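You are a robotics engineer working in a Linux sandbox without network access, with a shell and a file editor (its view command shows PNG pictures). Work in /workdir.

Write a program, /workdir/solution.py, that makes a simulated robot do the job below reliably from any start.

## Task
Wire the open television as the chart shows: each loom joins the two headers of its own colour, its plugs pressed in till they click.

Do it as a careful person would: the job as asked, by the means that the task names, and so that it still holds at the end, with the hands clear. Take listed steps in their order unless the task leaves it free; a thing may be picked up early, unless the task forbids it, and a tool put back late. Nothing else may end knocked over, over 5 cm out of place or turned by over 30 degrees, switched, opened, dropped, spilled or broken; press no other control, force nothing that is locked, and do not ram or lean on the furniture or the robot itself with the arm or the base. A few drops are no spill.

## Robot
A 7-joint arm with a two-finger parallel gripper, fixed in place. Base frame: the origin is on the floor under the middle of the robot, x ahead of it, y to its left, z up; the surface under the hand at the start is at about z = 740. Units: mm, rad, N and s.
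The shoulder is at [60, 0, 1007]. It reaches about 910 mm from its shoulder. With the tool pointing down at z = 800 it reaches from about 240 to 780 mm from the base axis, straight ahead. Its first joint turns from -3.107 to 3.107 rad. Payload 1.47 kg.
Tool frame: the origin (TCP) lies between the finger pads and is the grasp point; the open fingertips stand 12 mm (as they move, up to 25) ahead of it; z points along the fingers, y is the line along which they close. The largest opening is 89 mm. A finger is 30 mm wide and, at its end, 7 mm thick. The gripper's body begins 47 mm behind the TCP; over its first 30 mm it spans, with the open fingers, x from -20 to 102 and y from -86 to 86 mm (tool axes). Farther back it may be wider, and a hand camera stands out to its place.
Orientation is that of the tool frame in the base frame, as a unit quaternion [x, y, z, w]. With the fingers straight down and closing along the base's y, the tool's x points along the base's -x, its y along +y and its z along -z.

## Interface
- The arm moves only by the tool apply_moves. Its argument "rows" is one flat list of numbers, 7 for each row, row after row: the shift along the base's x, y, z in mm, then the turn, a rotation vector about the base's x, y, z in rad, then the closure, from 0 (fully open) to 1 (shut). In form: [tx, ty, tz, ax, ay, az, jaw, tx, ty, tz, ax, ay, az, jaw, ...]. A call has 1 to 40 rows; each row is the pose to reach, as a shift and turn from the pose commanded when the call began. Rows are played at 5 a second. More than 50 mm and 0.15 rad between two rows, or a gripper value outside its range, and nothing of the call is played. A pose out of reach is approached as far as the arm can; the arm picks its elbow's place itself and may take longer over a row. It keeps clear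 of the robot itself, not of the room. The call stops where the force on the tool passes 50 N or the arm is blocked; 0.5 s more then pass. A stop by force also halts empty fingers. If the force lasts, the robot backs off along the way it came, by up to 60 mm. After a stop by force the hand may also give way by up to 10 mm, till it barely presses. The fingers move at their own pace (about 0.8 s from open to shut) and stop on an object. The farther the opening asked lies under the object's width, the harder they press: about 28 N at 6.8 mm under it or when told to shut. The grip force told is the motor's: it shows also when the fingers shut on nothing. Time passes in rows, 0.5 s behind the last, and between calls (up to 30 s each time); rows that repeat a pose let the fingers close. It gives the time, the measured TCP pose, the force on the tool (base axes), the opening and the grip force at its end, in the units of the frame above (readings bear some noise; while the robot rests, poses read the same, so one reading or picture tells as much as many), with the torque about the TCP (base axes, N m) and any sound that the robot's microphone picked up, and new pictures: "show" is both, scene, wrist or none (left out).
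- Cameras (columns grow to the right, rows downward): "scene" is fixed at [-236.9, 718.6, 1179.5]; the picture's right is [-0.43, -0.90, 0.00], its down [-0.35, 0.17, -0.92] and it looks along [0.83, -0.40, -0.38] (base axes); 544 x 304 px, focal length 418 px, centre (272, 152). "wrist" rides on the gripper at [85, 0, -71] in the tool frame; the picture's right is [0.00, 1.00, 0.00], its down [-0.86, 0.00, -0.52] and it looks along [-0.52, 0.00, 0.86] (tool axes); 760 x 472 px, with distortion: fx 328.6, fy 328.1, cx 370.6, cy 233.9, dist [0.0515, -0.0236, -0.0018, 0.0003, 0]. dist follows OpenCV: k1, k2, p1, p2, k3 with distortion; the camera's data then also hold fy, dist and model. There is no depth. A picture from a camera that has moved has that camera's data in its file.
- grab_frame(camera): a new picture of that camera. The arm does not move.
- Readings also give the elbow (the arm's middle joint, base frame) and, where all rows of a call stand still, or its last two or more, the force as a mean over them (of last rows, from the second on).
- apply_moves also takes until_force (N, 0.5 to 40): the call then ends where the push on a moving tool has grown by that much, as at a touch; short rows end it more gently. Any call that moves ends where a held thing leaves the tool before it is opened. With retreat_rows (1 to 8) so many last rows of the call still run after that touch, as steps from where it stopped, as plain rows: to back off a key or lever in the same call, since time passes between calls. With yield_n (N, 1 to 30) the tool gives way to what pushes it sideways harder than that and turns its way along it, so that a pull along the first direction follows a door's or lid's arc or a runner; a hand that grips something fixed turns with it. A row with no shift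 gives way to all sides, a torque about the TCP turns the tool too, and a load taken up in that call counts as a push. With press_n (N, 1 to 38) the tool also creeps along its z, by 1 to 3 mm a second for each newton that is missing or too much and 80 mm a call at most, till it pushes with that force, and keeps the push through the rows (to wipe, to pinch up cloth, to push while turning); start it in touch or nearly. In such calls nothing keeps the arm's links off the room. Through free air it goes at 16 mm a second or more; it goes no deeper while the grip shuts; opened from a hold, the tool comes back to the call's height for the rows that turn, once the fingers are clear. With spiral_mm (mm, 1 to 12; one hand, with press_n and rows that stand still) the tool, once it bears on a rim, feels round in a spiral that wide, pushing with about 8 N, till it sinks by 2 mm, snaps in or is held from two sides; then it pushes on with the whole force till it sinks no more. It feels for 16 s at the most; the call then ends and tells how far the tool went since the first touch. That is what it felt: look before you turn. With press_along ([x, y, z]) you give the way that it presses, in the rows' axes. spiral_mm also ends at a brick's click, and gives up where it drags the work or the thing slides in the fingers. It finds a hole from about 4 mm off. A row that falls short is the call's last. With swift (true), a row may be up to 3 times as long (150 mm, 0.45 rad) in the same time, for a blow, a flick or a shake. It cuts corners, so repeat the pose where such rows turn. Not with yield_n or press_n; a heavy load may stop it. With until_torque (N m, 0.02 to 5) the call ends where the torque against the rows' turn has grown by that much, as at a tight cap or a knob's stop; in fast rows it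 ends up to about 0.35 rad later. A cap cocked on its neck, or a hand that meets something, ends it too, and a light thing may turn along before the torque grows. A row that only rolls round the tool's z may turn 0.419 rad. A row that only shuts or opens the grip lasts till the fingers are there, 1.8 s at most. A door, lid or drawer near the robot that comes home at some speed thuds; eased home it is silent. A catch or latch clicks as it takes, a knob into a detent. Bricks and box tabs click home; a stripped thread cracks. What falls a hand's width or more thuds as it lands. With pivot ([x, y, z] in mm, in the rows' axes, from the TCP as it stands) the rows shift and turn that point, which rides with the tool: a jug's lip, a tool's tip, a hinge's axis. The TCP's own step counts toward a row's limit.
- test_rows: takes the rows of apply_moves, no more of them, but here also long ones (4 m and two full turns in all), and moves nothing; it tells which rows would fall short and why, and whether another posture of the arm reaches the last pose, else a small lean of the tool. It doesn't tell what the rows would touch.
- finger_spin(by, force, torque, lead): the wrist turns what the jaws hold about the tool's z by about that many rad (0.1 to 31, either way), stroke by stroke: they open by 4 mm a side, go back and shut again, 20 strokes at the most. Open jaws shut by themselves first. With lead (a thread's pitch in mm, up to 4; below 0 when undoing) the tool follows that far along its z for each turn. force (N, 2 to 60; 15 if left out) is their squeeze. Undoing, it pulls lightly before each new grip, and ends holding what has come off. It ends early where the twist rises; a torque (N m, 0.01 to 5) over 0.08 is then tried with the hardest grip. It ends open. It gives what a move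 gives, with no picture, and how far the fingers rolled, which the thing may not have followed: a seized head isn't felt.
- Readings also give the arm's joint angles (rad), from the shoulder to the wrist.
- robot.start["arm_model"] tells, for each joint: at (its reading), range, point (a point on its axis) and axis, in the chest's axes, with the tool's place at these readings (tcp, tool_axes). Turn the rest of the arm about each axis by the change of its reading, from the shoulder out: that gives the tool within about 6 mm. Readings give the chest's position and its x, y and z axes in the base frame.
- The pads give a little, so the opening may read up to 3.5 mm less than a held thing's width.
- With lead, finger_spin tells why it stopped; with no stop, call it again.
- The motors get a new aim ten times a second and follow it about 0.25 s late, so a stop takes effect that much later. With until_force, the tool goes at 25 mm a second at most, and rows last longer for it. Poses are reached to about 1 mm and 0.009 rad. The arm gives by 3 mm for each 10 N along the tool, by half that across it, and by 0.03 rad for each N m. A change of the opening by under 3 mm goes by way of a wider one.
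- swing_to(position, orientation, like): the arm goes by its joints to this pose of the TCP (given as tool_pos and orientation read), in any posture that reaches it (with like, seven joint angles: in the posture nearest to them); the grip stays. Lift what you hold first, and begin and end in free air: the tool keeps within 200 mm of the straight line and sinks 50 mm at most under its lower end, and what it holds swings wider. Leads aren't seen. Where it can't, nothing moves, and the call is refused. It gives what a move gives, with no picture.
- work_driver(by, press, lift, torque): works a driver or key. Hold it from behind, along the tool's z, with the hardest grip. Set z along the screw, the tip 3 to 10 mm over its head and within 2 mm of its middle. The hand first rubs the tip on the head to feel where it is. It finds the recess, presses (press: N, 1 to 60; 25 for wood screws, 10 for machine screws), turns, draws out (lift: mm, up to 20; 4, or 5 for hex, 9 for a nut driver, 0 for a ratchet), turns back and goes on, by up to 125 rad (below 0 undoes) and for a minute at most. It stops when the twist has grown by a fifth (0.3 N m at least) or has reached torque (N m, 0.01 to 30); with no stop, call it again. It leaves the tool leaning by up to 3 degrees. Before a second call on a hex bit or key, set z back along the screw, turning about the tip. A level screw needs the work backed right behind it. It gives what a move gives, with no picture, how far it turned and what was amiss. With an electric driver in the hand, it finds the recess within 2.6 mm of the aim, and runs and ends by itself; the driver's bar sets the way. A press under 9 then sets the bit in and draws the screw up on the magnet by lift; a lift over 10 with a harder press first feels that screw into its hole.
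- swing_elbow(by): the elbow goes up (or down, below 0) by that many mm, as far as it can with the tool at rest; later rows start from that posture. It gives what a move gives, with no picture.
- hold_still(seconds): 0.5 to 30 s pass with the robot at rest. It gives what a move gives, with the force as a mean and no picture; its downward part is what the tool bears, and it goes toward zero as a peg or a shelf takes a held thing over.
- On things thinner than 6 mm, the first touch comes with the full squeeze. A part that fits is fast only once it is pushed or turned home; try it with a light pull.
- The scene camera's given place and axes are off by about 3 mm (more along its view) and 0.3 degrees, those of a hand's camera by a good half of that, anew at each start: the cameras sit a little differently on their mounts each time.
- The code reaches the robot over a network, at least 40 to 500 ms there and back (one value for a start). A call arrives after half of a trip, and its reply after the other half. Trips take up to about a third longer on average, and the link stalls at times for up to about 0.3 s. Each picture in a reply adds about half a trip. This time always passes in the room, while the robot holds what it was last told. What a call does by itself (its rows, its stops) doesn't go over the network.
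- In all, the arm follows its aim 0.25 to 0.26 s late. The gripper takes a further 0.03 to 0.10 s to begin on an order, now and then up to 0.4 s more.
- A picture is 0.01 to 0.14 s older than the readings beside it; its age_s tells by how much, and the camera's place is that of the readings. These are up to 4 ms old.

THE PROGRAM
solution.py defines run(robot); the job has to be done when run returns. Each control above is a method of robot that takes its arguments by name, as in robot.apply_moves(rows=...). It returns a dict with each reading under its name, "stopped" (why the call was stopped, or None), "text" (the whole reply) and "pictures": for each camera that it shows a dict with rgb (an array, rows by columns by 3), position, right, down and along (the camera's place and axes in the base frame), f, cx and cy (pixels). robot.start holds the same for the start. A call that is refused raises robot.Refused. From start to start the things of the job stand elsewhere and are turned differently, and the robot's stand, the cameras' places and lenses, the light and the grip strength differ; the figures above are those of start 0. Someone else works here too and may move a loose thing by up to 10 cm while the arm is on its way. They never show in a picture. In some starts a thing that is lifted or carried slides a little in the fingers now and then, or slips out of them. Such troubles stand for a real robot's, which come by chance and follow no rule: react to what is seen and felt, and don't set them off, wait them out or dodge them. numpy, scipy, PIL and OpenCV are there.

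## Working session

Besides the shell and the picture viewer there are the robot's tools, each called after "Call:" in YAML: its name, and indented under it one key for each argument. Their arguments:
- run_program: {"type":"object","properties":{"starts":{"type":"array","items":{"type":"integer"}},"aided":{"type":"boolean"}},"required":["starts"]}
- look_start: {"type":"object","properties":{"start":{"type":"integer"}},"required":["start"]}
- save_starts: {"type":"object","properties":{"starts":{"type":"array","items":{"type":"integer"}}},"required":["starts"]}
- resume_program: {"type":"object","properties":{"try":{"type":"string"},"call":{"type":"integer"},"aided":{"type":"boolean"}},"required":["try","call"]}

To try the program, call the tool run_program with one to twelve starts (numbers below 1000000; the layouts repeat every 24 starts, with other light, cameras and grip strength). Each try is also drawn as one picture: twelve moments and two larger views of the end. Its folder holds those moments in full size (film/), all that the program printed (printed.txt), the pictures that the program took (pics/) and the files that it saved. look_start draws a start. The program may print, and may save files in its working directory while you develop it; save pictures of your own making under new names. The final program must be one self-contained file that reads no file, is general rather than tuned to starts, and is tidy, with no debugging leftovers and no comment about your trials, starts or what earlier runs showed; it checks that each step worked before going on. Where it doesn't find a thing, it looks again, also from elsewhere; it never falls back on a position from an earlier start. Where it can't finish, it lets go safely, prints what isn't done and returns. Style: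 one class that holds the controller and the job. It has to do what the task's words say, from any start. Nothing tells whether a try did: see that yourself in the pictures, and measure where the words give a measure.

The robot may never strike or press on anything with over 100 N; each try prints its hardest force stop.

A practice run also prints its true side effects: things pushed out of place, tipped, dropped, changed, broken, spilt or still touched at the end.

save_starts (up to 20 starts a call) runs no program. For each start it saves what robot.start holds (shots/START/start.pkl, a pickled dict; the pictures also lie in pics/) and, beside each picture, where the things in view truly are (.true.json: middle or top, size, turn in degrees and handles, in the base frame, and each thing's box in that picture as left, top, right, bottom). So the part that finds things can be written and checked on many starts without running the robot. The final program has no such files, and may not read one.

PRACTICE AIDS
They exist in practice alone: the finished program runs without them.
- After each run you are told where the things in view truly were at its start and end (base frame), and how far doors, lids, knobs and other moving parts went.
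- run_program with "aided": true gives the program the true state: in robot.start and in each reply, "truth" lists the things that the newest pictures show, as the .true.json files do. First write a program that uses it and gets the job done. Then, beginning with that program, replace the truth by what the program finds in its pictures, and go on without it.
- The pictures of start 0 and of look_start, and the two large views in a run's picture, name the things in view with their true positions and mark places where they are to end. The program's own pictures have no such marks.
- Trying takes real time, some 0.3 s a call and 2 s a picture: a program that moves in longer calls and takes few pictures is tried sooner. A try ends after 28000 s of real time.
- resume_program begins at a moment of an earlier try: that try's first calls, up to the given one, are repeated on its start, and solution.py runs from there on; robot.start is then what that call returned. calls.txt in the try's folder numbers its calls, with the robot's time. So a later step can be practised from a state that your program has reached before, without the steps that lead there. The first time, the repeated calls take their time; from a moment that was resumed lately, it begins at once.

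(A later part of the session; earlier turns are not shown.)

```bash
cd /workdir && cat src/70_plan.py src/75_act.py
```

```text
    # ----------------------------------------------------------------------------------- planning

    def posture_cost(self, tools):
        """How awkward the tool poses are for the arm; infinite where it can't take them."""
        span, joint = arm_posture(tools, self.shoulder)
        lean = lean_of(tools)
        cost = 4 * lean ** 2 + 0.8 * lean + 5 * ramp(abs(joint), 2.8, 3.1) + 3 * ramp(span, REACH - 12, REACH)
        return np.where(self.reachable(tools) & (lean < 1), cost, np.inf)

    def pick_cost(self, tools, width, opening, hard, soft):
        """How risky it is to come down to each tool pose and shut the fingers on a thing so wide."""
        hand = np.vstack([hand_points(gap) for gap in np.arange(opening, width - 1, -12)])
        room = np.minimum(finger_gap(tools, opening, opening, hard), clearance(self.relief, tools, hand))
        cost = (self.posture_cost(tools) + 3 * ramp(room, 3.5, 0.5) + 4 * (finger_gap(tools, 0, opening, hard) < 0)
                + 4 * ramp(finger_gap(tools, width, opening, soft), 3.5, -3))
        for missed in self.missed_picks:
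            cost += 1.5 * (apart(tools, missed) < 25) + 3 * (apart(tools, missed) < 5)
        return np.where((room > 0.5) & self.reachable(tools @ pose(place=(0, 0, -STAND_OFF))), cost, np.inf)

    def best_picks(self, colour, plug, grips, width):
        """For each grip: the best tool pose to take the plug with it, the opening for it and the cost.

        A finger that comes down on the plug's own lead topples the plug, so it rather comes down beyond it.
        """
        lead, obstacles = self.looms[colour].lead, self.obstacles(colour, plug)
        picks, openings, costs = plug @ grips, np.zeros(len(grips)), np.full(len(grips), np.inf)
        skews = np.roll(rings((0.16, 0.32), 4), 1, axis=1)
        for skew, wider in [(skew, 0) for skew in skews] + [(skews[0], 9), (skews[0], 18)]:
            angle = np.linalg.norm(skew)
            opening = width + 7 + 12 * angle + wider
            tools = plug @ pose(rot(skew), BODY) @ pose(place=-BODY) @ grips
            cost = (self.pick_cost(tools, width, opening, *obstacles) + 1.5 * width * angle ** 2 + 2 * angle
                    + wider / 20 + 4 * ramp(finger_gap(tools, opening, opening, lead), 3, -2)
                    + 2 * ramp(finger_gap(tools, width, opening, lead), 3, -2))
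            better = cost < costs
            picks[better], openings[better], costs[better] = tools[better], opening, cost[better]
        return picks, openings, costs

    def seating_cost(self, colour, plug, seat, grips, width):
        """For each grip, how awkward it is to press the plug home with it."""
        tools, opening = seat @ grips, width + 7
        hard, soft = self.obstacles(colour, plug)
        hand = np.vstack([hand_points(width), hand_points(opening)])
        room = np.minimum(clearance(self.relief, tools, hand) - 1.5, finger_gap(tools, opening, opening, hard))
        cost = (self.posture_cost(tools) + np.maximum(2 - room, 0) * 1.5
                + ramp(finger_gap(tools, width, opening, soft), 2, -4)
                + 2.5 * sum(np.allclose(seat, missed) for missed in self.missed_seats))
        return np.where((room > -2) & self.reachable(shifted(tools, 20 * UP)), cost, np.inf)

    def against_chart(self, leads):
        return ramp(carry(inverse(self.table), leads)[..., 1].max(1), CHART_FOOT - 25, CHART_FOOT + 20)

    def landing_cost(self, colour, leads, places):
        """How hard it will be to see and take a plug, with its lead, at each place where it may be laid."""
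        around = places[:, None] + rings((10, 20, 30), 12)
        height, on_table = height_at(self.relief, around), carry(inverse(self.table), around)
        trouble = (2.5 * (height > BOARD_Z + 1) + 4 * (height > RIM_Z) + 10 * (height > 45)
                   + 3 * (height > np.percentile(height, 25, axis=1, keepdims=True) + 9)
                   + 20 * ~inside(on_table, TABLE, -20) + 5 * (on_table[..., 1] > CHART_FOOT - 50)
                   + 5 * sum(plug_gap(colour, place, around) < 8 for place in HEADERS[colour]))
        trouble += {"green": 3 * sum(inside(around, board) for board in GREEN_BOARDS), "white": 2 * (height == 20),
                    "orange": 2 * inside(around, POWER_BOARD)}.get(colour, 0)
        trouble += 4 * (np.linalg.norm((around[:, :, None] - leads[:, None, :-11])[..., :2], axis=3).min(2) < 8)
        cost = (3 * self.against_chart(leads)
                + 1.5 * sum(np.linalg.norm((places - bad)[:, :2], axis=1) < 25 for bad in self.bad_places))
        for other in set(self.looms) - {colour}:
            near = cKDTree(self.loom_points(other)[:, :2])
            trouble += 5 * (near.query(around[..., :2])[0] < 8)
            cost += (near.query(leads[..., :2])[0].min(1) < 8) * (0.3 if len(self.seated[other]) == 2 else 2)
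        tools = pose(about("z", np.arange(around.shape[1])) @ DOWN, around * (1, 1, 0) + 80 * UP)
        return cost + (trouble + 5 * ~self.reachable(tools)).mean(1)

    def layings(self, colour, links, held):
        """Ways for a loom to lie, each under its own pull, with one plug standing at the given pose."""
        pulls = rings((0.15, 0.35, 0.6), 8)
        leads, plugs, _ = bend(links, pulls=np.vstack([pulls, pulls - 0.1 * UP]))
        leads = carry(held, leads[:len(pulls)] + LEAD_ROOT * UP)
        plugs, sagged = held @ plugs[:len(pulls)], plugs[len(pulls):]
        plugs[:, 2, 3] = height_at(self.ground, plugs[:, :3, 3]) + 10
        tilts = sagged[:, 2, :2] / sagged[:, 2, 3:] * (held - plugs)[:, 2, 3:] / (0.35, 0.6)
        costs = (self.landing_cost(colour, leads, plugs[:, :3, 3]) + np.minimum(dot(tilts, tilts), 4)
                 + 4 * dot(pulls, pulls) + apart(plugs, plugs[0]) / 150)
        return [SimpleNamespace(pull=pull, lead=lead, plug=plug, cost=cost)
                for pull, lead, plug, cost in zip(pulls, leads, plugs, costs)]

    def routes(self, colour, links, anchor, start, seat):
        """The turns that take a loom's second plug to its seat, and how awkwardly the lead lies after each."""
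        turns = wrap(heading_of(seat) - heading_of(start)) + 2 * np.pi * np.arange(-1, 2)
        shares = ramp(np.arange(40), 3, 25)
        places = swing(anchor[:3, 3], start[:3, 3], seat[:3, 3], shares)
        places[28:, 2] = SEAT_Z
        ways = pose(about("z", heading_of(start) + np.outer(turns, shares)), places)
        leads, _, strain = bend(links, ways=inverse(anchor) @ ways)
        costs = 8 * strain + abs(leads[..., 2]).max(1) / 30 + 0.12 * turns ** 2
        leads = carry(anchor, leads + LEAD_ROOT * UP)
        for other, header in itertools.product(WIDTH, (0, 1)):
            gap = plug_gap(other, HEADERS[other][header], leads[:, 8:-8] if other == colour else leads).min(1)
            taken = header in self.seated[other] or np.allclose(HEADERS[other][header], anchor[:2, 3])
            costs += ramp(gap, 8, 0) if taken else 7 * ramp(gap, 26, 2) ** 2
        return turns, leads, costs + 2 * self.against_chart(leads)

    def plan_seating(self, colour, by_faces=False):
        """The cheapest way to take one of a loom's loose plugs and press it into a free header."""
        loom, anchor = self.looms[colour], next(iter(self.seated[colour].values()), None)
        width, (grips, grip_costs) = (THICKNESS, face_grips(colour)) if by_faces else (WIDTH[colour], side_grips())
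        best = SimpleNamespace(cost=np.inf, risk=np.inf)
        for plug in loom.plugs:
            picks, openings, risks = self.best_picks(colour, plug, grips, width)
            links = rest_shape(loom, plug if anchor is None else loom.ends[0])
            for header, way in itertools.product({0, 1} - set(self.seated[colour]), (0, 1)):
                seat = seat_pose(colour, header, way)
                costs = grip_costs + risks + self.seating_cost(colour, plug, seat, grips, width)
                turns = self.turn_between(picks, seat @ grips, arm_posture(picks, self.shoulder)[1])
                if anchor is None:
                    laying = min(self.layings(colour, links, seat), key=lambda one: one.cost)
                    toppled = sum(ramp(far[2, 2], 0.85, 0.2) for far in loom.plugs if far is not plug)
                    costs += laying.cost + 6 * toppled + 0.1 * abs(turns) + min(
                        self.routes(colour, links, seat, laying.plug, seat_pose(colour, 1 - header, last))[2].min()
                        for last in (0, 1))
                else:
                    windings, leads, route_costs = self.routes(colour, links, anchor, plug, seat)
                    route = abs(turns[:, None] - windings).argmin(1)
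                    costs += route_costs[route]
                    laying = SimpleNamespace(lead=leads[route[costs.argmin()]])
                index = costs.argmin()
                if costs[index] < best.cost:
                    best = SimpleNamespace(colour=colour, plug=plug, width=width, pick=picks[index],
                                           opening=openings[index], grip=grips[index], links=links, header=header,
                                           goal=seat, laying=laying, cost=costs[index], tether=LENGTH[colour],
                                           risk=(grip_costs + risks)[index])
        return best

    def plan_shifting(self, colour):
        """The cheapest way to take a loom by its lead, near a loose plug, in order to lay it out better."""
        loom, anchored = self.looms[colour], len(self.seated[colour])
        hard = np.vstack(self.obstacles(colour))
        best = SimpleNamespace(risk=np.inf)
        for end, index, opening in itertools.product(range(anchored, 2), range(4, len(loom.lead) - 14, 2), (16, 11)):
            plug, (lead, support) = loom.ends[end], (part[::1 - 2 * end] for part in (loom.lead, loom.support))
            picks, risks = lead_picks(lead[index - 2:index + 3].mean(0), unit(lead[index + 3] - lead[index - 3]))
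            grips = inverse(plug) @ picks
            soft = np.vstack([hard, lead[:index - 4], lead[index + 5:]])
            risks += (self.pick_cost(picks, 2 * LEAD_RADIUS, opening, hard, soft) + index / 4 + (opening < 16)
                      + 6 * ramp(support[index - 3:index + 4].mean(), 0.5, 0)
                      + 5 * np.maximum(lean_of(grips) - 0.5, 0) - 3 * max(lean_of(plug[:3, :3] @ DOWN) - 0.5, 0))
            if risks.min() < best.risk and well_seen(support)[index]:
                best = SimpleNamespace(colour=colour, plug=plug, width=2 * LEAD_RADIUS, pick=picks[risks.argmin()],
                                       opening=opening, grip=grips[risks.argmin()], header=None, risk=risks.min(),
                                       links=rest_shape(loom, loom.ends[0] if anchored else plug),
                                       tether=LENGTH[colour] - LEAD_STEP * index)
        return best

    def plan_rest(self, plan):
        """Choose a clear place where the held plug is set down, as upright as the grip allows."""
        colour = plan.colour
        if self.seated[colour]:
            layings = self.layings(colour, plan.links, self.looms[colour].ends[0])
            goals = np.array([laying.plug for laying in layings])
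            costs = np.array([laying.cost for laying in layings])
        else:
            x, y, heading = grid((-380, -320, -260, 260, 320, 380), (-50, 0, 50), np.arange(8) * np.pi / 4).T
            goals = pose(about("z", heading), np.column_stack([x, y, 0 * x + MAT_Z + 10]))
            lead, far, _ = bend(plan.links, pulls=np.zeros((1, 3)))
            leads, plugs = carry(goals, lead[0] + LEAD_ROOT * UP), goals @ far
            layings = [SimpleNamespace(pull=np.zeros(3), lead=lead, plug=plug) for lead, plug in zip(leads, plugs)]
            costs = sum(self.landing_cost(colour, leads, ends[:, :3, 3]) for ends in (goals, plugs))
        index, swivel, most = grid(range(len(goals)), (0, -0.7, 0.7), (0.8, 0.4, 0)).T
        index, tilt = index.astype(int), np.maximum(lean_of(plan.grip) - most, 0)
        goals = goals[index] @ pose(about("z", swivel))
        lean = lean_and_heading(goals @ plan.grip)[0]
        goals[:, :3, :3] = rot(-unit(lean) * tilt[:, None]) @ goals[:, :3, :3]
        room = np.minimum(clearance(self.relief, goals @ plan.grip, hand_points(plan.width + 7)) - 1,
                          clearance(self.relief, goals, plug_corners(colour)))
        goals[:, 2, 3] += 1 - room
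        tools = goals @ plan.grip
        costs = (costs[index] + np.minimum(self.posture_cost(tools), 50) + 7 * tilt + abs(swivel)
                 + np.maximum(-room - 5, 0) / 4 + apart(tools, self.tool) / 300
                 + 0.4 * self.turn_between(self.tool, tools, self.wrist_now()) ** 2)
        if self.seated[colour]:
            costs += np.maximum(self.span(plan, tools) - self.leash(plan), 0)
        plan.goal, plan.laying = goals[costs.argmin()], layings[index[costs.argmin()]]

    def span(self, plan, tools):
        """How far the fingertips are from the loom's seated plug."""
        return np.linalg.norm(carry(tools, (0, 0, TIP)) - self.looms[plan.colour].ends[0][:3, 3], axis=-1)

    def leash(self, plan):
        """How far from the seated plug the fingertips may go with the lead still slack."""
        return max(self.span(plan, plan.pick) + 4, 0.75 * plan.tether - 10)

    def side_approach(self, plan):
        """The level shift from which the plug is best slid over its header, so as to push leads off it."""
        colour, seat = plan.colour, shifted(plan.goal, 8 * UP)
        hard, soft = self.obstacles(colour, plan.plug)
        nose = grid(np.linspace(-0.5, 0.5, 7) * (plan.width - 2), (-3, 3), (-10,))

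        def cost(offset):
            plugs = shifted(seat, np.outer(np.linspace(1, 0, 9), offset))
            gaps = plug_gap(colour, plugs[:, None, :2, 3], soft).min(1, initial=99)
            room = min(clearance(self.relief, plugs, nose).min(),
                       plug_gap(colour, plugs[:-1, None, :2, 3], hard).min(initial=99) - 1,
                       finger_gap(plugs @ plan.grip, plan.width, plan.width, hard).min())
            length = np.linalg.norm(offset)
            return (6 * ramp(gaps[0], 3.5 + length / 6, 0.5) + length * (1 + 3 * (gaps < 2).mean()) / 40 + 9 * (room < 0.5)
                    + sum(ramp(np.linalg.norm(unit(offset) - unit(side)), 1.2, 0) for side in self.missed_sides))

        return min(rings((12, 18, 24, 32), 16), key=cost)

    # ----------------------------------------------------------------------------------- handling

    def grip_to(self, opening):
        self.opening = opening
        self.play([self.tool] * 2)

    def holding(self, width):
        return abs(self.reply["opening"] - width - 0.3) < 4

    def within_reach(self, tools):
        """The poses, each leaned about its fingertips or drawn forward as little as reach and room ask."""
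        tips = carry(tools, (0, 0, TIP))
        outward = unit(np.cross(tips - self.shoulder, UP))
        ways = grid(np.arange(0, 0.8, 0.04), (0, 0.08, 0.16, 0.3), (0, 15, 40, 80))
        ways = ways[np.argsort(ways @ (1, 1, 0.008))]
        out = []
        for tool, tip, axis in zip(tools, tips, outward):
            trials = pose(rot(np.outer(ways[:, 0], axis) + np.outer(ways[:, 1], (1, 0, 0))),
                          tip - np.outer(ways[:, 2], (0, 1, 0))) @ shifted(tool, -tip)
            good = self.reachable(trials, 2) & (clearance(self.relief, trials, hand_points(0)[-24:]) > 5)
            out.append(trials[good.argmax()])
        return np.array(out)

    def let_go(self, width):
        """Open the fingers a little and draw them back and up, giving way to a lead that holds on to them."""
        self.grip_to(min(max(width + 7, self.reply["opening"] + 5 * (self.opening == 0)), FULL_OPENING))
        tips = self.tool @ pose(place=(0, 0, TIP - 25))
        height = tips[2, 3] + 55
        for _ in range(5):
            top = shifted(tips, (height - tips[2, 3]) * UP) @ pose(about("x", np.arctan2(tips[2, 1], -tips[2, 2])))
            way = self.within_reach(np.array([tips, top]) @ pose(place=-TIP * UP))
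            free = self.move(*way, step=12, rest=3, until_force=TUG)
            pull = self.reply.get("mean force", self.reply["wrist_force"]) @ self.bench[:3, :3]
            if free and np.linalg.norm(pull) < 1.5:
                break
            lean, heading = lean_and_heading(self.tool)
            tip = carry(self.tool, TIP * UP)
            caught = (free or bool(self.reply["stopped"])) and tip[2] > SEAT_Z + 15
            self.opening = max(self.opening, 45 * caught)
            tips = pose(tool_turn(0.6 * lean, heading + 0.6 * caught * np.sign(self.reply["torque"][2])),
                        tip + (20 * unit(pull * (1, 1, 0)) if caught else 10 * UP))

    def confirm_plug(self, plan):
        """Check from close by that the plug is still there, and bring the pick in line with it."""
        view = self.view()
        views = showing(self.views, plan.plug[:3, 3]) + [view]
        poses, _ = climb(plan.plug[None], lambda poses: plug_score(views, plan.colour, poses, 0.4, self.ground),
                         self.random, (0.5, 0.4, 0.3, 0.2, 0.15), 80)
        plan.pick = poses[0] @ inverse(plan.plug) @ plan.pick
        return plug_support(view, plan.colour, poses, 0.4)[0] > 0.1

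    def take(self, plan):
        """Go down on a plug or its lead and shut the fingers; True if they hold it."""
        self.opening = plan.opening
        before = plan.pick @ pose(place=(0, 0, -STAND_OFF))
        if not (self.travel(self.within_reach(shifted(before, 30 * UP)[None])[0]) and self.move(before, rest=3)
                and (plan.header is None or self.confirm_plug(plan))):
            return False
        self.move(plan.pick @ pose(place=(0, 0, -20)), step=12, rest=2)
        self.move(plan.pick, step=4, rest=1, until_force=TOUCH)
        if apart(self.tool, plan.pick) > 3:
            return False
        self.grip_to(0)
        others = np.vstack(self.obstacles(plan.colour, plan.plug))
        crowded = finger_gap(plan.pick[None], 0, plan.opening - 7, others)[0] < 2
        return self.holding(plan.width) and 0.6 < self.reply["opening"] < plan.width + (1.6 if crowded else 4.3)

    def carry_through(self, tools, step, **options):
        """Go through the poses with the held thing; False if it is held back or lost."""
        width = self.reply["opening"]
        return self.move(*self.within_reach(tools), step=step, **options) and self.holding(width)

    def transfer(self, plan):
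        """Carry the held plug to a place over its goal, in a way that lays its lead out as planned."""
        loom, laying = self.looms[plan.colour], plan.laying
        start, end = self.tool, shifted(plan.goal @ plan.grip, HOVER * UP)
        middle = TIP * UP
        here, there, shares = carry(start, middle), carry(end, middle), np.linspace(0, 1, 25)
        tools = self.blend(start, end, self.turn_between(start, end, self.wrist_now()), shares)
        loom.lead = laying.lead
        if self.seated[plan.colour]:
            loom.ends[1] = plan.plug = plan.goal
            loom.plugs = [plan.goal]
            places = swing(loom.ends[0][:3, 3], here, there, shares, over=self.snags % 2 == 1)
            tools = shifted(tools, places - carry(tools, middle))
            excess = self.span(plan, tools) - max(self.leash(plan), self.span(plan, plan.goal @ plan.grip) + 5)
            inward = unit((loom.ends[0] - tools @ pose(place=middle))[:, :3, 3] * (1, 1, 0))
            tools = shifted(tools, inward * np.maximum(excess, 0)[:, None])
            return self.carry_through(np.array([shifted(start, 10 * UP), *tools]), 10, until_force=TUG)
        loom.ends = loom.plugs = [plan.goal, laying.plug]
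        plan.plug = plan.goal
        rise = hanging_arc(plan.links) @ about("z", heading_of(start @ inverse(plan.grip))).T
        rise = here + np.vstack([12 * UP, rise[rise[:, 2] > 20] - rise[0]])
        fall = laying.plug[:3, 3] + hanging_arc(plan.links, laying.pull) @ about("z", heading_of(plan.goal)).T
        fall = np.vstack([there, fall[fall[:, 2] > there[2] + 8]])[::-1]
        height = max(rise[-1, 2] + 70, fall[0, 2] + 55, 0.6 * LENGTH[plan.colour] + 80)
        places = np.linspace((*rise[-1, :2], height), (*fall[0, :2], height), len(shares))
        return (self.carry_through(shifted(start, rise - here), 10, until_force=TUG)
                and self.carry_through(shifted(tools, places - carry(tools, middle)), 22, rest=2, until_force=TUG)
                and self.carry_through(shifted(end, fall - there), 12))

    def press_down(self, force):
        """Press straight down. The arm spreads outward under load, so it is aimed a little inward."""
        inward = unit((SHOULDER - self.reply["tool_pos"]) * (1, 1, 0))
        self.play([self.tool] * 7, press_n=force, press_along=unit(0.3 * inward - UP).tolist())

    def insert(self, plan):
        """Slide the held plug over its header and press; True if it clicks or, held at a corner, sinks in."""
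        seat, side, snaps = plan.goal @ plan.grip, self.side_approach(plan), self.heard.count("snap")
        self.move(shifted(seat, side + HOVER * UP), shifted(seat, side + 22 * UP), step=12, rest=2)
        self.move(*shifted(seat, np.array([side, -3 * unit(side), 0 * side]) + 8 * UP), step=4, rest=2,
                  until_force=TOUCH)
        if self.reply["stopped"]:
            self.move(shifted(self.tool, 4 * UP), shifted(seat, (self.tool - seat)[2, 3] * UP + 4 * UP), step=4,
                      rest=2, until_force=2 * TOUCH)
        if self.holding(plan.width) and np.linalg.norm((self.tool - seat)[:2, 3]) < 3:
            self.play([self.tool] * 5, press_n=15, spiral_mm=4, press_along=[0, 0, -1])
            if apart(self.tool, seat) < 5 and "left the tool" not in self.reply["text"]:
                if plan.width == THICKNESS:
                    return True
                self.press_down(PRESS)
        if self.heard.count("snap") > snaps:
            return True
        self.missed_sides.append(side)
        self.move(shifted(self.tool, 20 * UP), shifted(seat, (HOVER + 10) * UP), step=10)
        return False

    def set_down(self, plan):
        """Put the held plug down in a clear place, or where it is if its lead holds it back."""
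        self.bad_places.append(plan.plug[:3, 3])
        self.plan_rest(plan)
        if self.transfer(plan):
            goal = plan.goal @ plan.grip
        else:
            held = carry(inverse(plan.grip), plug_corners(plan.colour))
            tools = shifted(self.tool, np.linspace(0, (plan.pick - self.tool)[:3, 3] * (1, 1, 0), 6))
            room = clearance(self.relief, tools, np.vstack([held, hand_points(plan.width + 7)]))
            goal = shifted(tools, np.outer(1 - room, UP))[np.argmax(room > room.max() - 25)]
        if self.holding(plan.width):
            self.move(goal, step=5, until_force=TOUCH)

    def bring_home(self, plan):
        """Carry the held plug to its header and insert it; True if it went in."""
        if not self.transfer(plan):
            self.snags += 1
            if self.snags > 1 or not self.seated[plan.colour]:
                self.missed_picks.append(plan.pick)
        elif self.insert(plan):
            return True
        self.missed_seats.append(plan.goal)
        return False

    def handle(self, plan):
        """Take what the plan says, seat it if it has a header or else set it down, and let go."""
        snaps, held = self.heard.count("snap"), self.take(plan)
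        inserted = held and plan.header is not None and self.bring_home(plan)
        if not held:
            self.missed_picks.append(plan.pick)
        elif not inserted and self.holding(plan.width):
            self.set_down(plan)
        self.let_go(plan.width)
        if inserted and plan.width == THICKNESS:
            self.press_on(plan.goal)
        if inserted and self.heard.count("snap") > snaps:
            self.seated[plan.colour][plan.header] = plan.goal
            self.looms[plan.colour].plugs = self.looms[plan.colour].plugs[1:]
            self.missed_picks, self.missed_sides, self.bad_places, self.snags = [], [], [], 0

    def press_on(self, seat):
        """Press on a seated plug with the shut fingertips."""
        self.opening = 0
        tools = seat @ pose(about("z", np.arange(12) * np.pi / 6) @ DOWN, (TIP + 10) * UP)
        hard, soft = self.obstacles(None, seat)
        costs = (self.pick_cost(tools, 0, 0, hard[:0], np.vstack([hard, soft]))
                 + 0.5 * abs(self.turn_between(self.tool, tools, self.wrist_now())))
        tool = tools[costs.argmin()]
        if np.isfinite(costs.min()) and self.travel(shifted(tool, 60 * UP)):
            self.move(shifted(tool, UP), step=5, rest=1, until_force=TOUCH)
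            if apart(self.tool, tool) < 8:
                self.press_down(15)
            self.move(shifted(tool, 70 * UP))

    def press_all(self):
        for seat in sorted((seat for colour in WIDTH for seat in self.seated[colour].values()),
                           key=lambda one: np.arctan2(*one[:2, 3])):
            self.press_on(seat)
```

```bash
cd /workdir && cat src/80_job.py src/99_run.py build.sh dev.py
```

```text
    # ------------------------------------------------------------------------------------ the job

    def unfinished(self):
        return [colour for colour in WIDTH if len(self.seated[colour]) < 2]

    def next_loom(self, colours):
        """A loom that is half in goes first if none lies on it; else one that lies free and won't be in the way."""
        def cost(colour):
            return (20 * self.burden(colour) + min(self.plan_seating(colour).cost, 15) + LENGTH[colour] / 50
                    + 15 * len(self.seated[colour]) - 10 * inside(self.looms[colour].lead, PLATE).mean())

        begun = [colour for colour in colours if self.seated[colour] and self.burden(colour) < 0.5]
        return begun[0] if begun else min(colours, key=cost)

    def advance(self, colour):
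        """Seat one of a loom's plugs or, where that is too risky, lay the loom out better."""
        for plug, header, way in itertools.product(self.looms[colour].plugs, (0, 1), (0, 1)):
            seat = seat_pose(colour, header, way)
            if apart(plug, seat) < 2.5 and askew(plug, seat) < 0.3:
                self.seated[colour][header] = seat
                self.press_on(seat)
                return
        plan = min(self.plan_seating(colour), self.plan_seating(colour, by_faces=True), key=lambda one: one.cost)
        worth = 5.5 + self.daring[colour]
        if plan.risk > worth:
            shifting = self.plan_shifting(colour)
            plan = shifting if plan.risk > max(worth + shifting.risk / 2, 3) else plan
        if np.isfinite(plan.risk):
            self.handle(plan)
            if plan.header in self.seated[colour]:
                self.daring[colour] = 0
            else:
                self.daring[colour] += 3 if plan.header is None else -2
                self.look(grid(*SET_CORNERS), 240, 2)

    def in_time(self):
        return self.reply["time"] - self.robot.start["time"] < TIME_LIMIT

    def wire(self):
        """Work on the looms till each is home, is lost from sight or has had its tries."""
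        tries = Counter()
        while self.in_time():
            waiting = [colour for colour in self.unfinished() if colour in self.looms and tries[colour] < TRIES]
            if not waiting:
                break
            colour = self.next_loom(waiting)
            tries[colour] += 1
            self.study(colour)
            if colour not in self.looms:
                tries[colour] += 2
            elif self.burden(colour) < 0.5 or self.next_loom(waiting) == colour:
                disturbed = self.touching(colour)
                self.advance(colour)
                for other in disturbed + [colour] * (colour not in self.unfinished()):
                    self.study(other)
            if set(waiting) - set(self.looms):
                self.search()
            if "pop" in self.heard:
                self.heard = ""
                if self.inspect():
                    self.press_all()

    def complete(self):
        """Wire what is left, press all plugs once more and check them; True if all are home."""
        try:
            self.search()
            self.wire()
            self.inspect()
            self.press_all()
            return self.inspect() and not self.unfinished()
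        except self.robot.Refused as refusal:
            print("A move was refused:", refusal)
            self.let_go(self.reply["opening"])
            return False

    def run(self):
        if self.locate_set():
            for _ in range(ROUNDS):
                if self.complete() or not self.in_time():
                    break
            self.move(*self.within_reach(shifted(self.tool, 40 * UP)[None]))
        else:
            print("The television was not found.")
        for colour in self.unfinished():
            print(f"Not done: {2 - len(self.seated[colour])} of the {colour} loom's plugs not seated.")


def run(robot):
    TelevisionWirer(robot).run()
#!/bin/bash
cat src/[1-8]*.py > core.py
if [ "$1" = dev ]; then cat core.py dev.py > solution.py; else cat core.py src/99_run.py > solution.py; fi
python -c "import ast;ast.parse(open('solution.py').read())" && wc -l solution.py


# ---- DEV
import pickle as _pk, time as _tm, traceback as _tb
np.set_printoptions(suppress=True, linewidth=200, precision=2)
def _pr(*a):
    with open('say.txt', 'a') as f: print(*a, file=f)
class _Log:
    def __init__(s, r):
        s.r = r; s.start = r.start; s.Refused = r.Refused; s.n = 0; s.t0 = _tm.time(); s.tc = 0
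        s.f = open('log.pkl', 'wb'); s.put('start', {}, r.start)
    def put(s, name, kw, o):
        who = [f.name for f in _tb.extract_stack() if f.filename.endswith('solution.py')]
        _pk.dump(dict(n=s.n, call=name, kw=kw, o=o, who=who), s.f); s.f.flush()
    def __getattr__(s, name):
        def f(**kw):
            t = _tm.time(); o = getattr(s.r, name)(**kw); s.tc += _tm.time() - t
            s.n += 1; s.put(name, kw, o)
            if 'out of reach' in o['text'] or (o.get('stopped') and not any(k in kw for k in ('press_n',))):
                _pr('  !call', s.n, [l[:60] for l in o['text'].split('\n') if 'out of reach' in l or 'stopped' in l])
            if o.get('heard') and o['heard'] != 'snap': _pr('  !call', s.n, 'heard', o['heard'])
            return o
        return f
def _yt(P): return '(%.0f %.0f %.0f y%.0f t%.0f)' % (*P[:3, 3], np.degrees(heading_of(P)), np.degrees(np.arccos(np.clip(P[2, 2], -1, 1))))
def _say(*a): _pr('%4d %4.0fs' % (_L.n, _W.reply['time']), *a)
def _state(tag, **kw):
    _pk.dump(dict(n=_L.n, tag=tag, looms=_W.looms, seated=_W.seated, bench=_W.bench, mount=_W.mount, balance=_W.balance, mat=_W.mat, table=_W.table, **kw), _S); _S.flush()
def _bare(p): return SimpleNamespace(**{k: v for k, v in vars(p).items() if k != 'view'})
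def _after(name, f):
    if not hasattr(TelevisionWirer, name): return
    g = getattr(TelevisionWirer, name)
    def h(s, *a, **k):
        r = g(s, *a, **k); f(s, r, *a, **k); return r
    setattr(TelevisionWirer, name, h)
def _lm(s, c): return c + (' %s %.2f ' % ('sure' if s.looms[c].sure else 'UNSURE', s.looms[c].score) + ' '.join(map(_yt, s.looms[c].plugs)) if c in s.looms else ' LOST')
def _plan(s, p):
    g = inverse(p.grip); m = carry(g, BODY)
    if p.header is None: _say('SHIFT', p.colour, _yt(p.plug), 'risk %.1f at %.0f lean %.0f' % (p.risk, np.linalg.norm(m - (0, 0, TIP)), np.degrees(lean_of(p.pick))))
    else: _say('plan', _yt(p.plug), '->', _yt(p.goal), 'cost %.1f risk %.1f pitch %.0f shift %.0f depth %.1f open %.0f lean %.0f q7 %.1f>%.1f' % (p.cost, p.risk, np.degrees(np.arctan2(g[0, 2], -g[2, 2])), m[0], TIP - m[2], p.opening - p.width, np.degrees(lean_of(p.pick)), arm_posture(p.pick, s.shoulder)[1], arm_posture(p.goal @ p.grip, s.shoulder)[1]), ('land ' + _yt(p.laying.plug) + ' %.1f pull %.2f' % (p.laying.cost, np.linalg.norm(p.laying.pull))) if hasattr(p.laying, 'plug') else '')
    if p.width == THICKNESS:
        r = carry(g, LEAD_ROOT * UP); f = carry(g, BODY + grid(np.arange(1 - WIDTH[p.colour], WIDTH[p.colour]) / 2, (0,), np.arange(-13, 14) / 2))
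        _say('FACE', p.colour, 'phi %.0f shift %.0f depth %.0f area %.0f' % (np.degrees(lean_of(p.grip)), r[0], TIP - r[2], ((abs(f[:, 0]) < 14) & (f[:, 2] < TIP)).sum() / 4))
    _state('plan', plan=_bare(p))
def _before(name, f):
    g = getattr(TelevisionWirer, name)
    def h(s, *a, **k):
        f(s, *a, **k); return g(s, *a, **k)
    setattr(TelevisionWirer, name, h)
_before('handle', _plan)
_after('locate_set', lambda s, r: (_pk.dump((s.bench, s.mount, s.table), open('cal.pkl', 'wb')), _say('table', _yt(s.table))))
_after('search', lambda s, r: (_say('search', ' | '.join(_lm(s, c) for c in s.unfinished())), _state('survey')))
_after('study', lambda s, r, c, *a: (_say('study' + '+' * (len(s.views) > 3), _lm(s, c)), _state('study', colour=c)))
_after('plan_rest', lambda s, r, p: (_say('REST', _yt(p.goal)), _state('rest', plan=_bare(p))))
_after('side_approach', lambda s, r, p: r.any() and _say('SWEEP', r[:2].round()))
_after('seat_signs', lambda s, r, c, p: (r[0] < .22 or r[1] > .42) and _say('signs', c, _yt(p), np.round(r, 2)))
_after('has_left', lambda s, r, c, p: r and _say('GONE', c, _yt(p)))
_after('furnish', lambda s, r, m, *a: np.linalg.norm(m[:2, 3]) > 2 and _say('tv', _yt(inverse(m))))
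_before('let_go', lambda s, w: setattr(s, '_n', _L.n))
_after('let_go', lambda s, r, w: _L.n - s._n > 2 and _say('UNSNAG', _L.n - s._n - 2))
_after('confirm_plug', lambda s, r, p: r or _say('NOT CONFIRMED'))
_after('take', lambda s, r, p: r or _say('TAKE FAILED', s.reply['opening']))
_after('transfer', lambda s, r, *a: r or _say('TRANSFER FAILED', s.reply['opening'], s.reply['stopped']))
_after('insert', lambda s, r, p: _say('in' if r else 'PRESS FAILED', (s.tool @ inverse(p.grip) - p.goal)[:3, 3].round(1), s.reply.get('heard') or ''))
_after('handle', lambda s, r, p: p.header in s.seated[p.colour] and _say('seated'))
def run(robot):
    global _L, _W, _S
    _S = open('state.pkl', 'wb')
    _L = _Log(robot); _W = TelevisionWirer(_L)
    try: _W.run()
    finally: _state('end'); print('SEATED', sum(map(len, _W.seated.values())), 'at', _W.reply['time']); print('real %.0f s, in calls %.0f s, cpu %.0f' % (_tm.time() - _L.t0, _L.tc, _tm.process_time()), 'MB', __import__('resource').getrusage(0).ru_maxrss >> 10)
```

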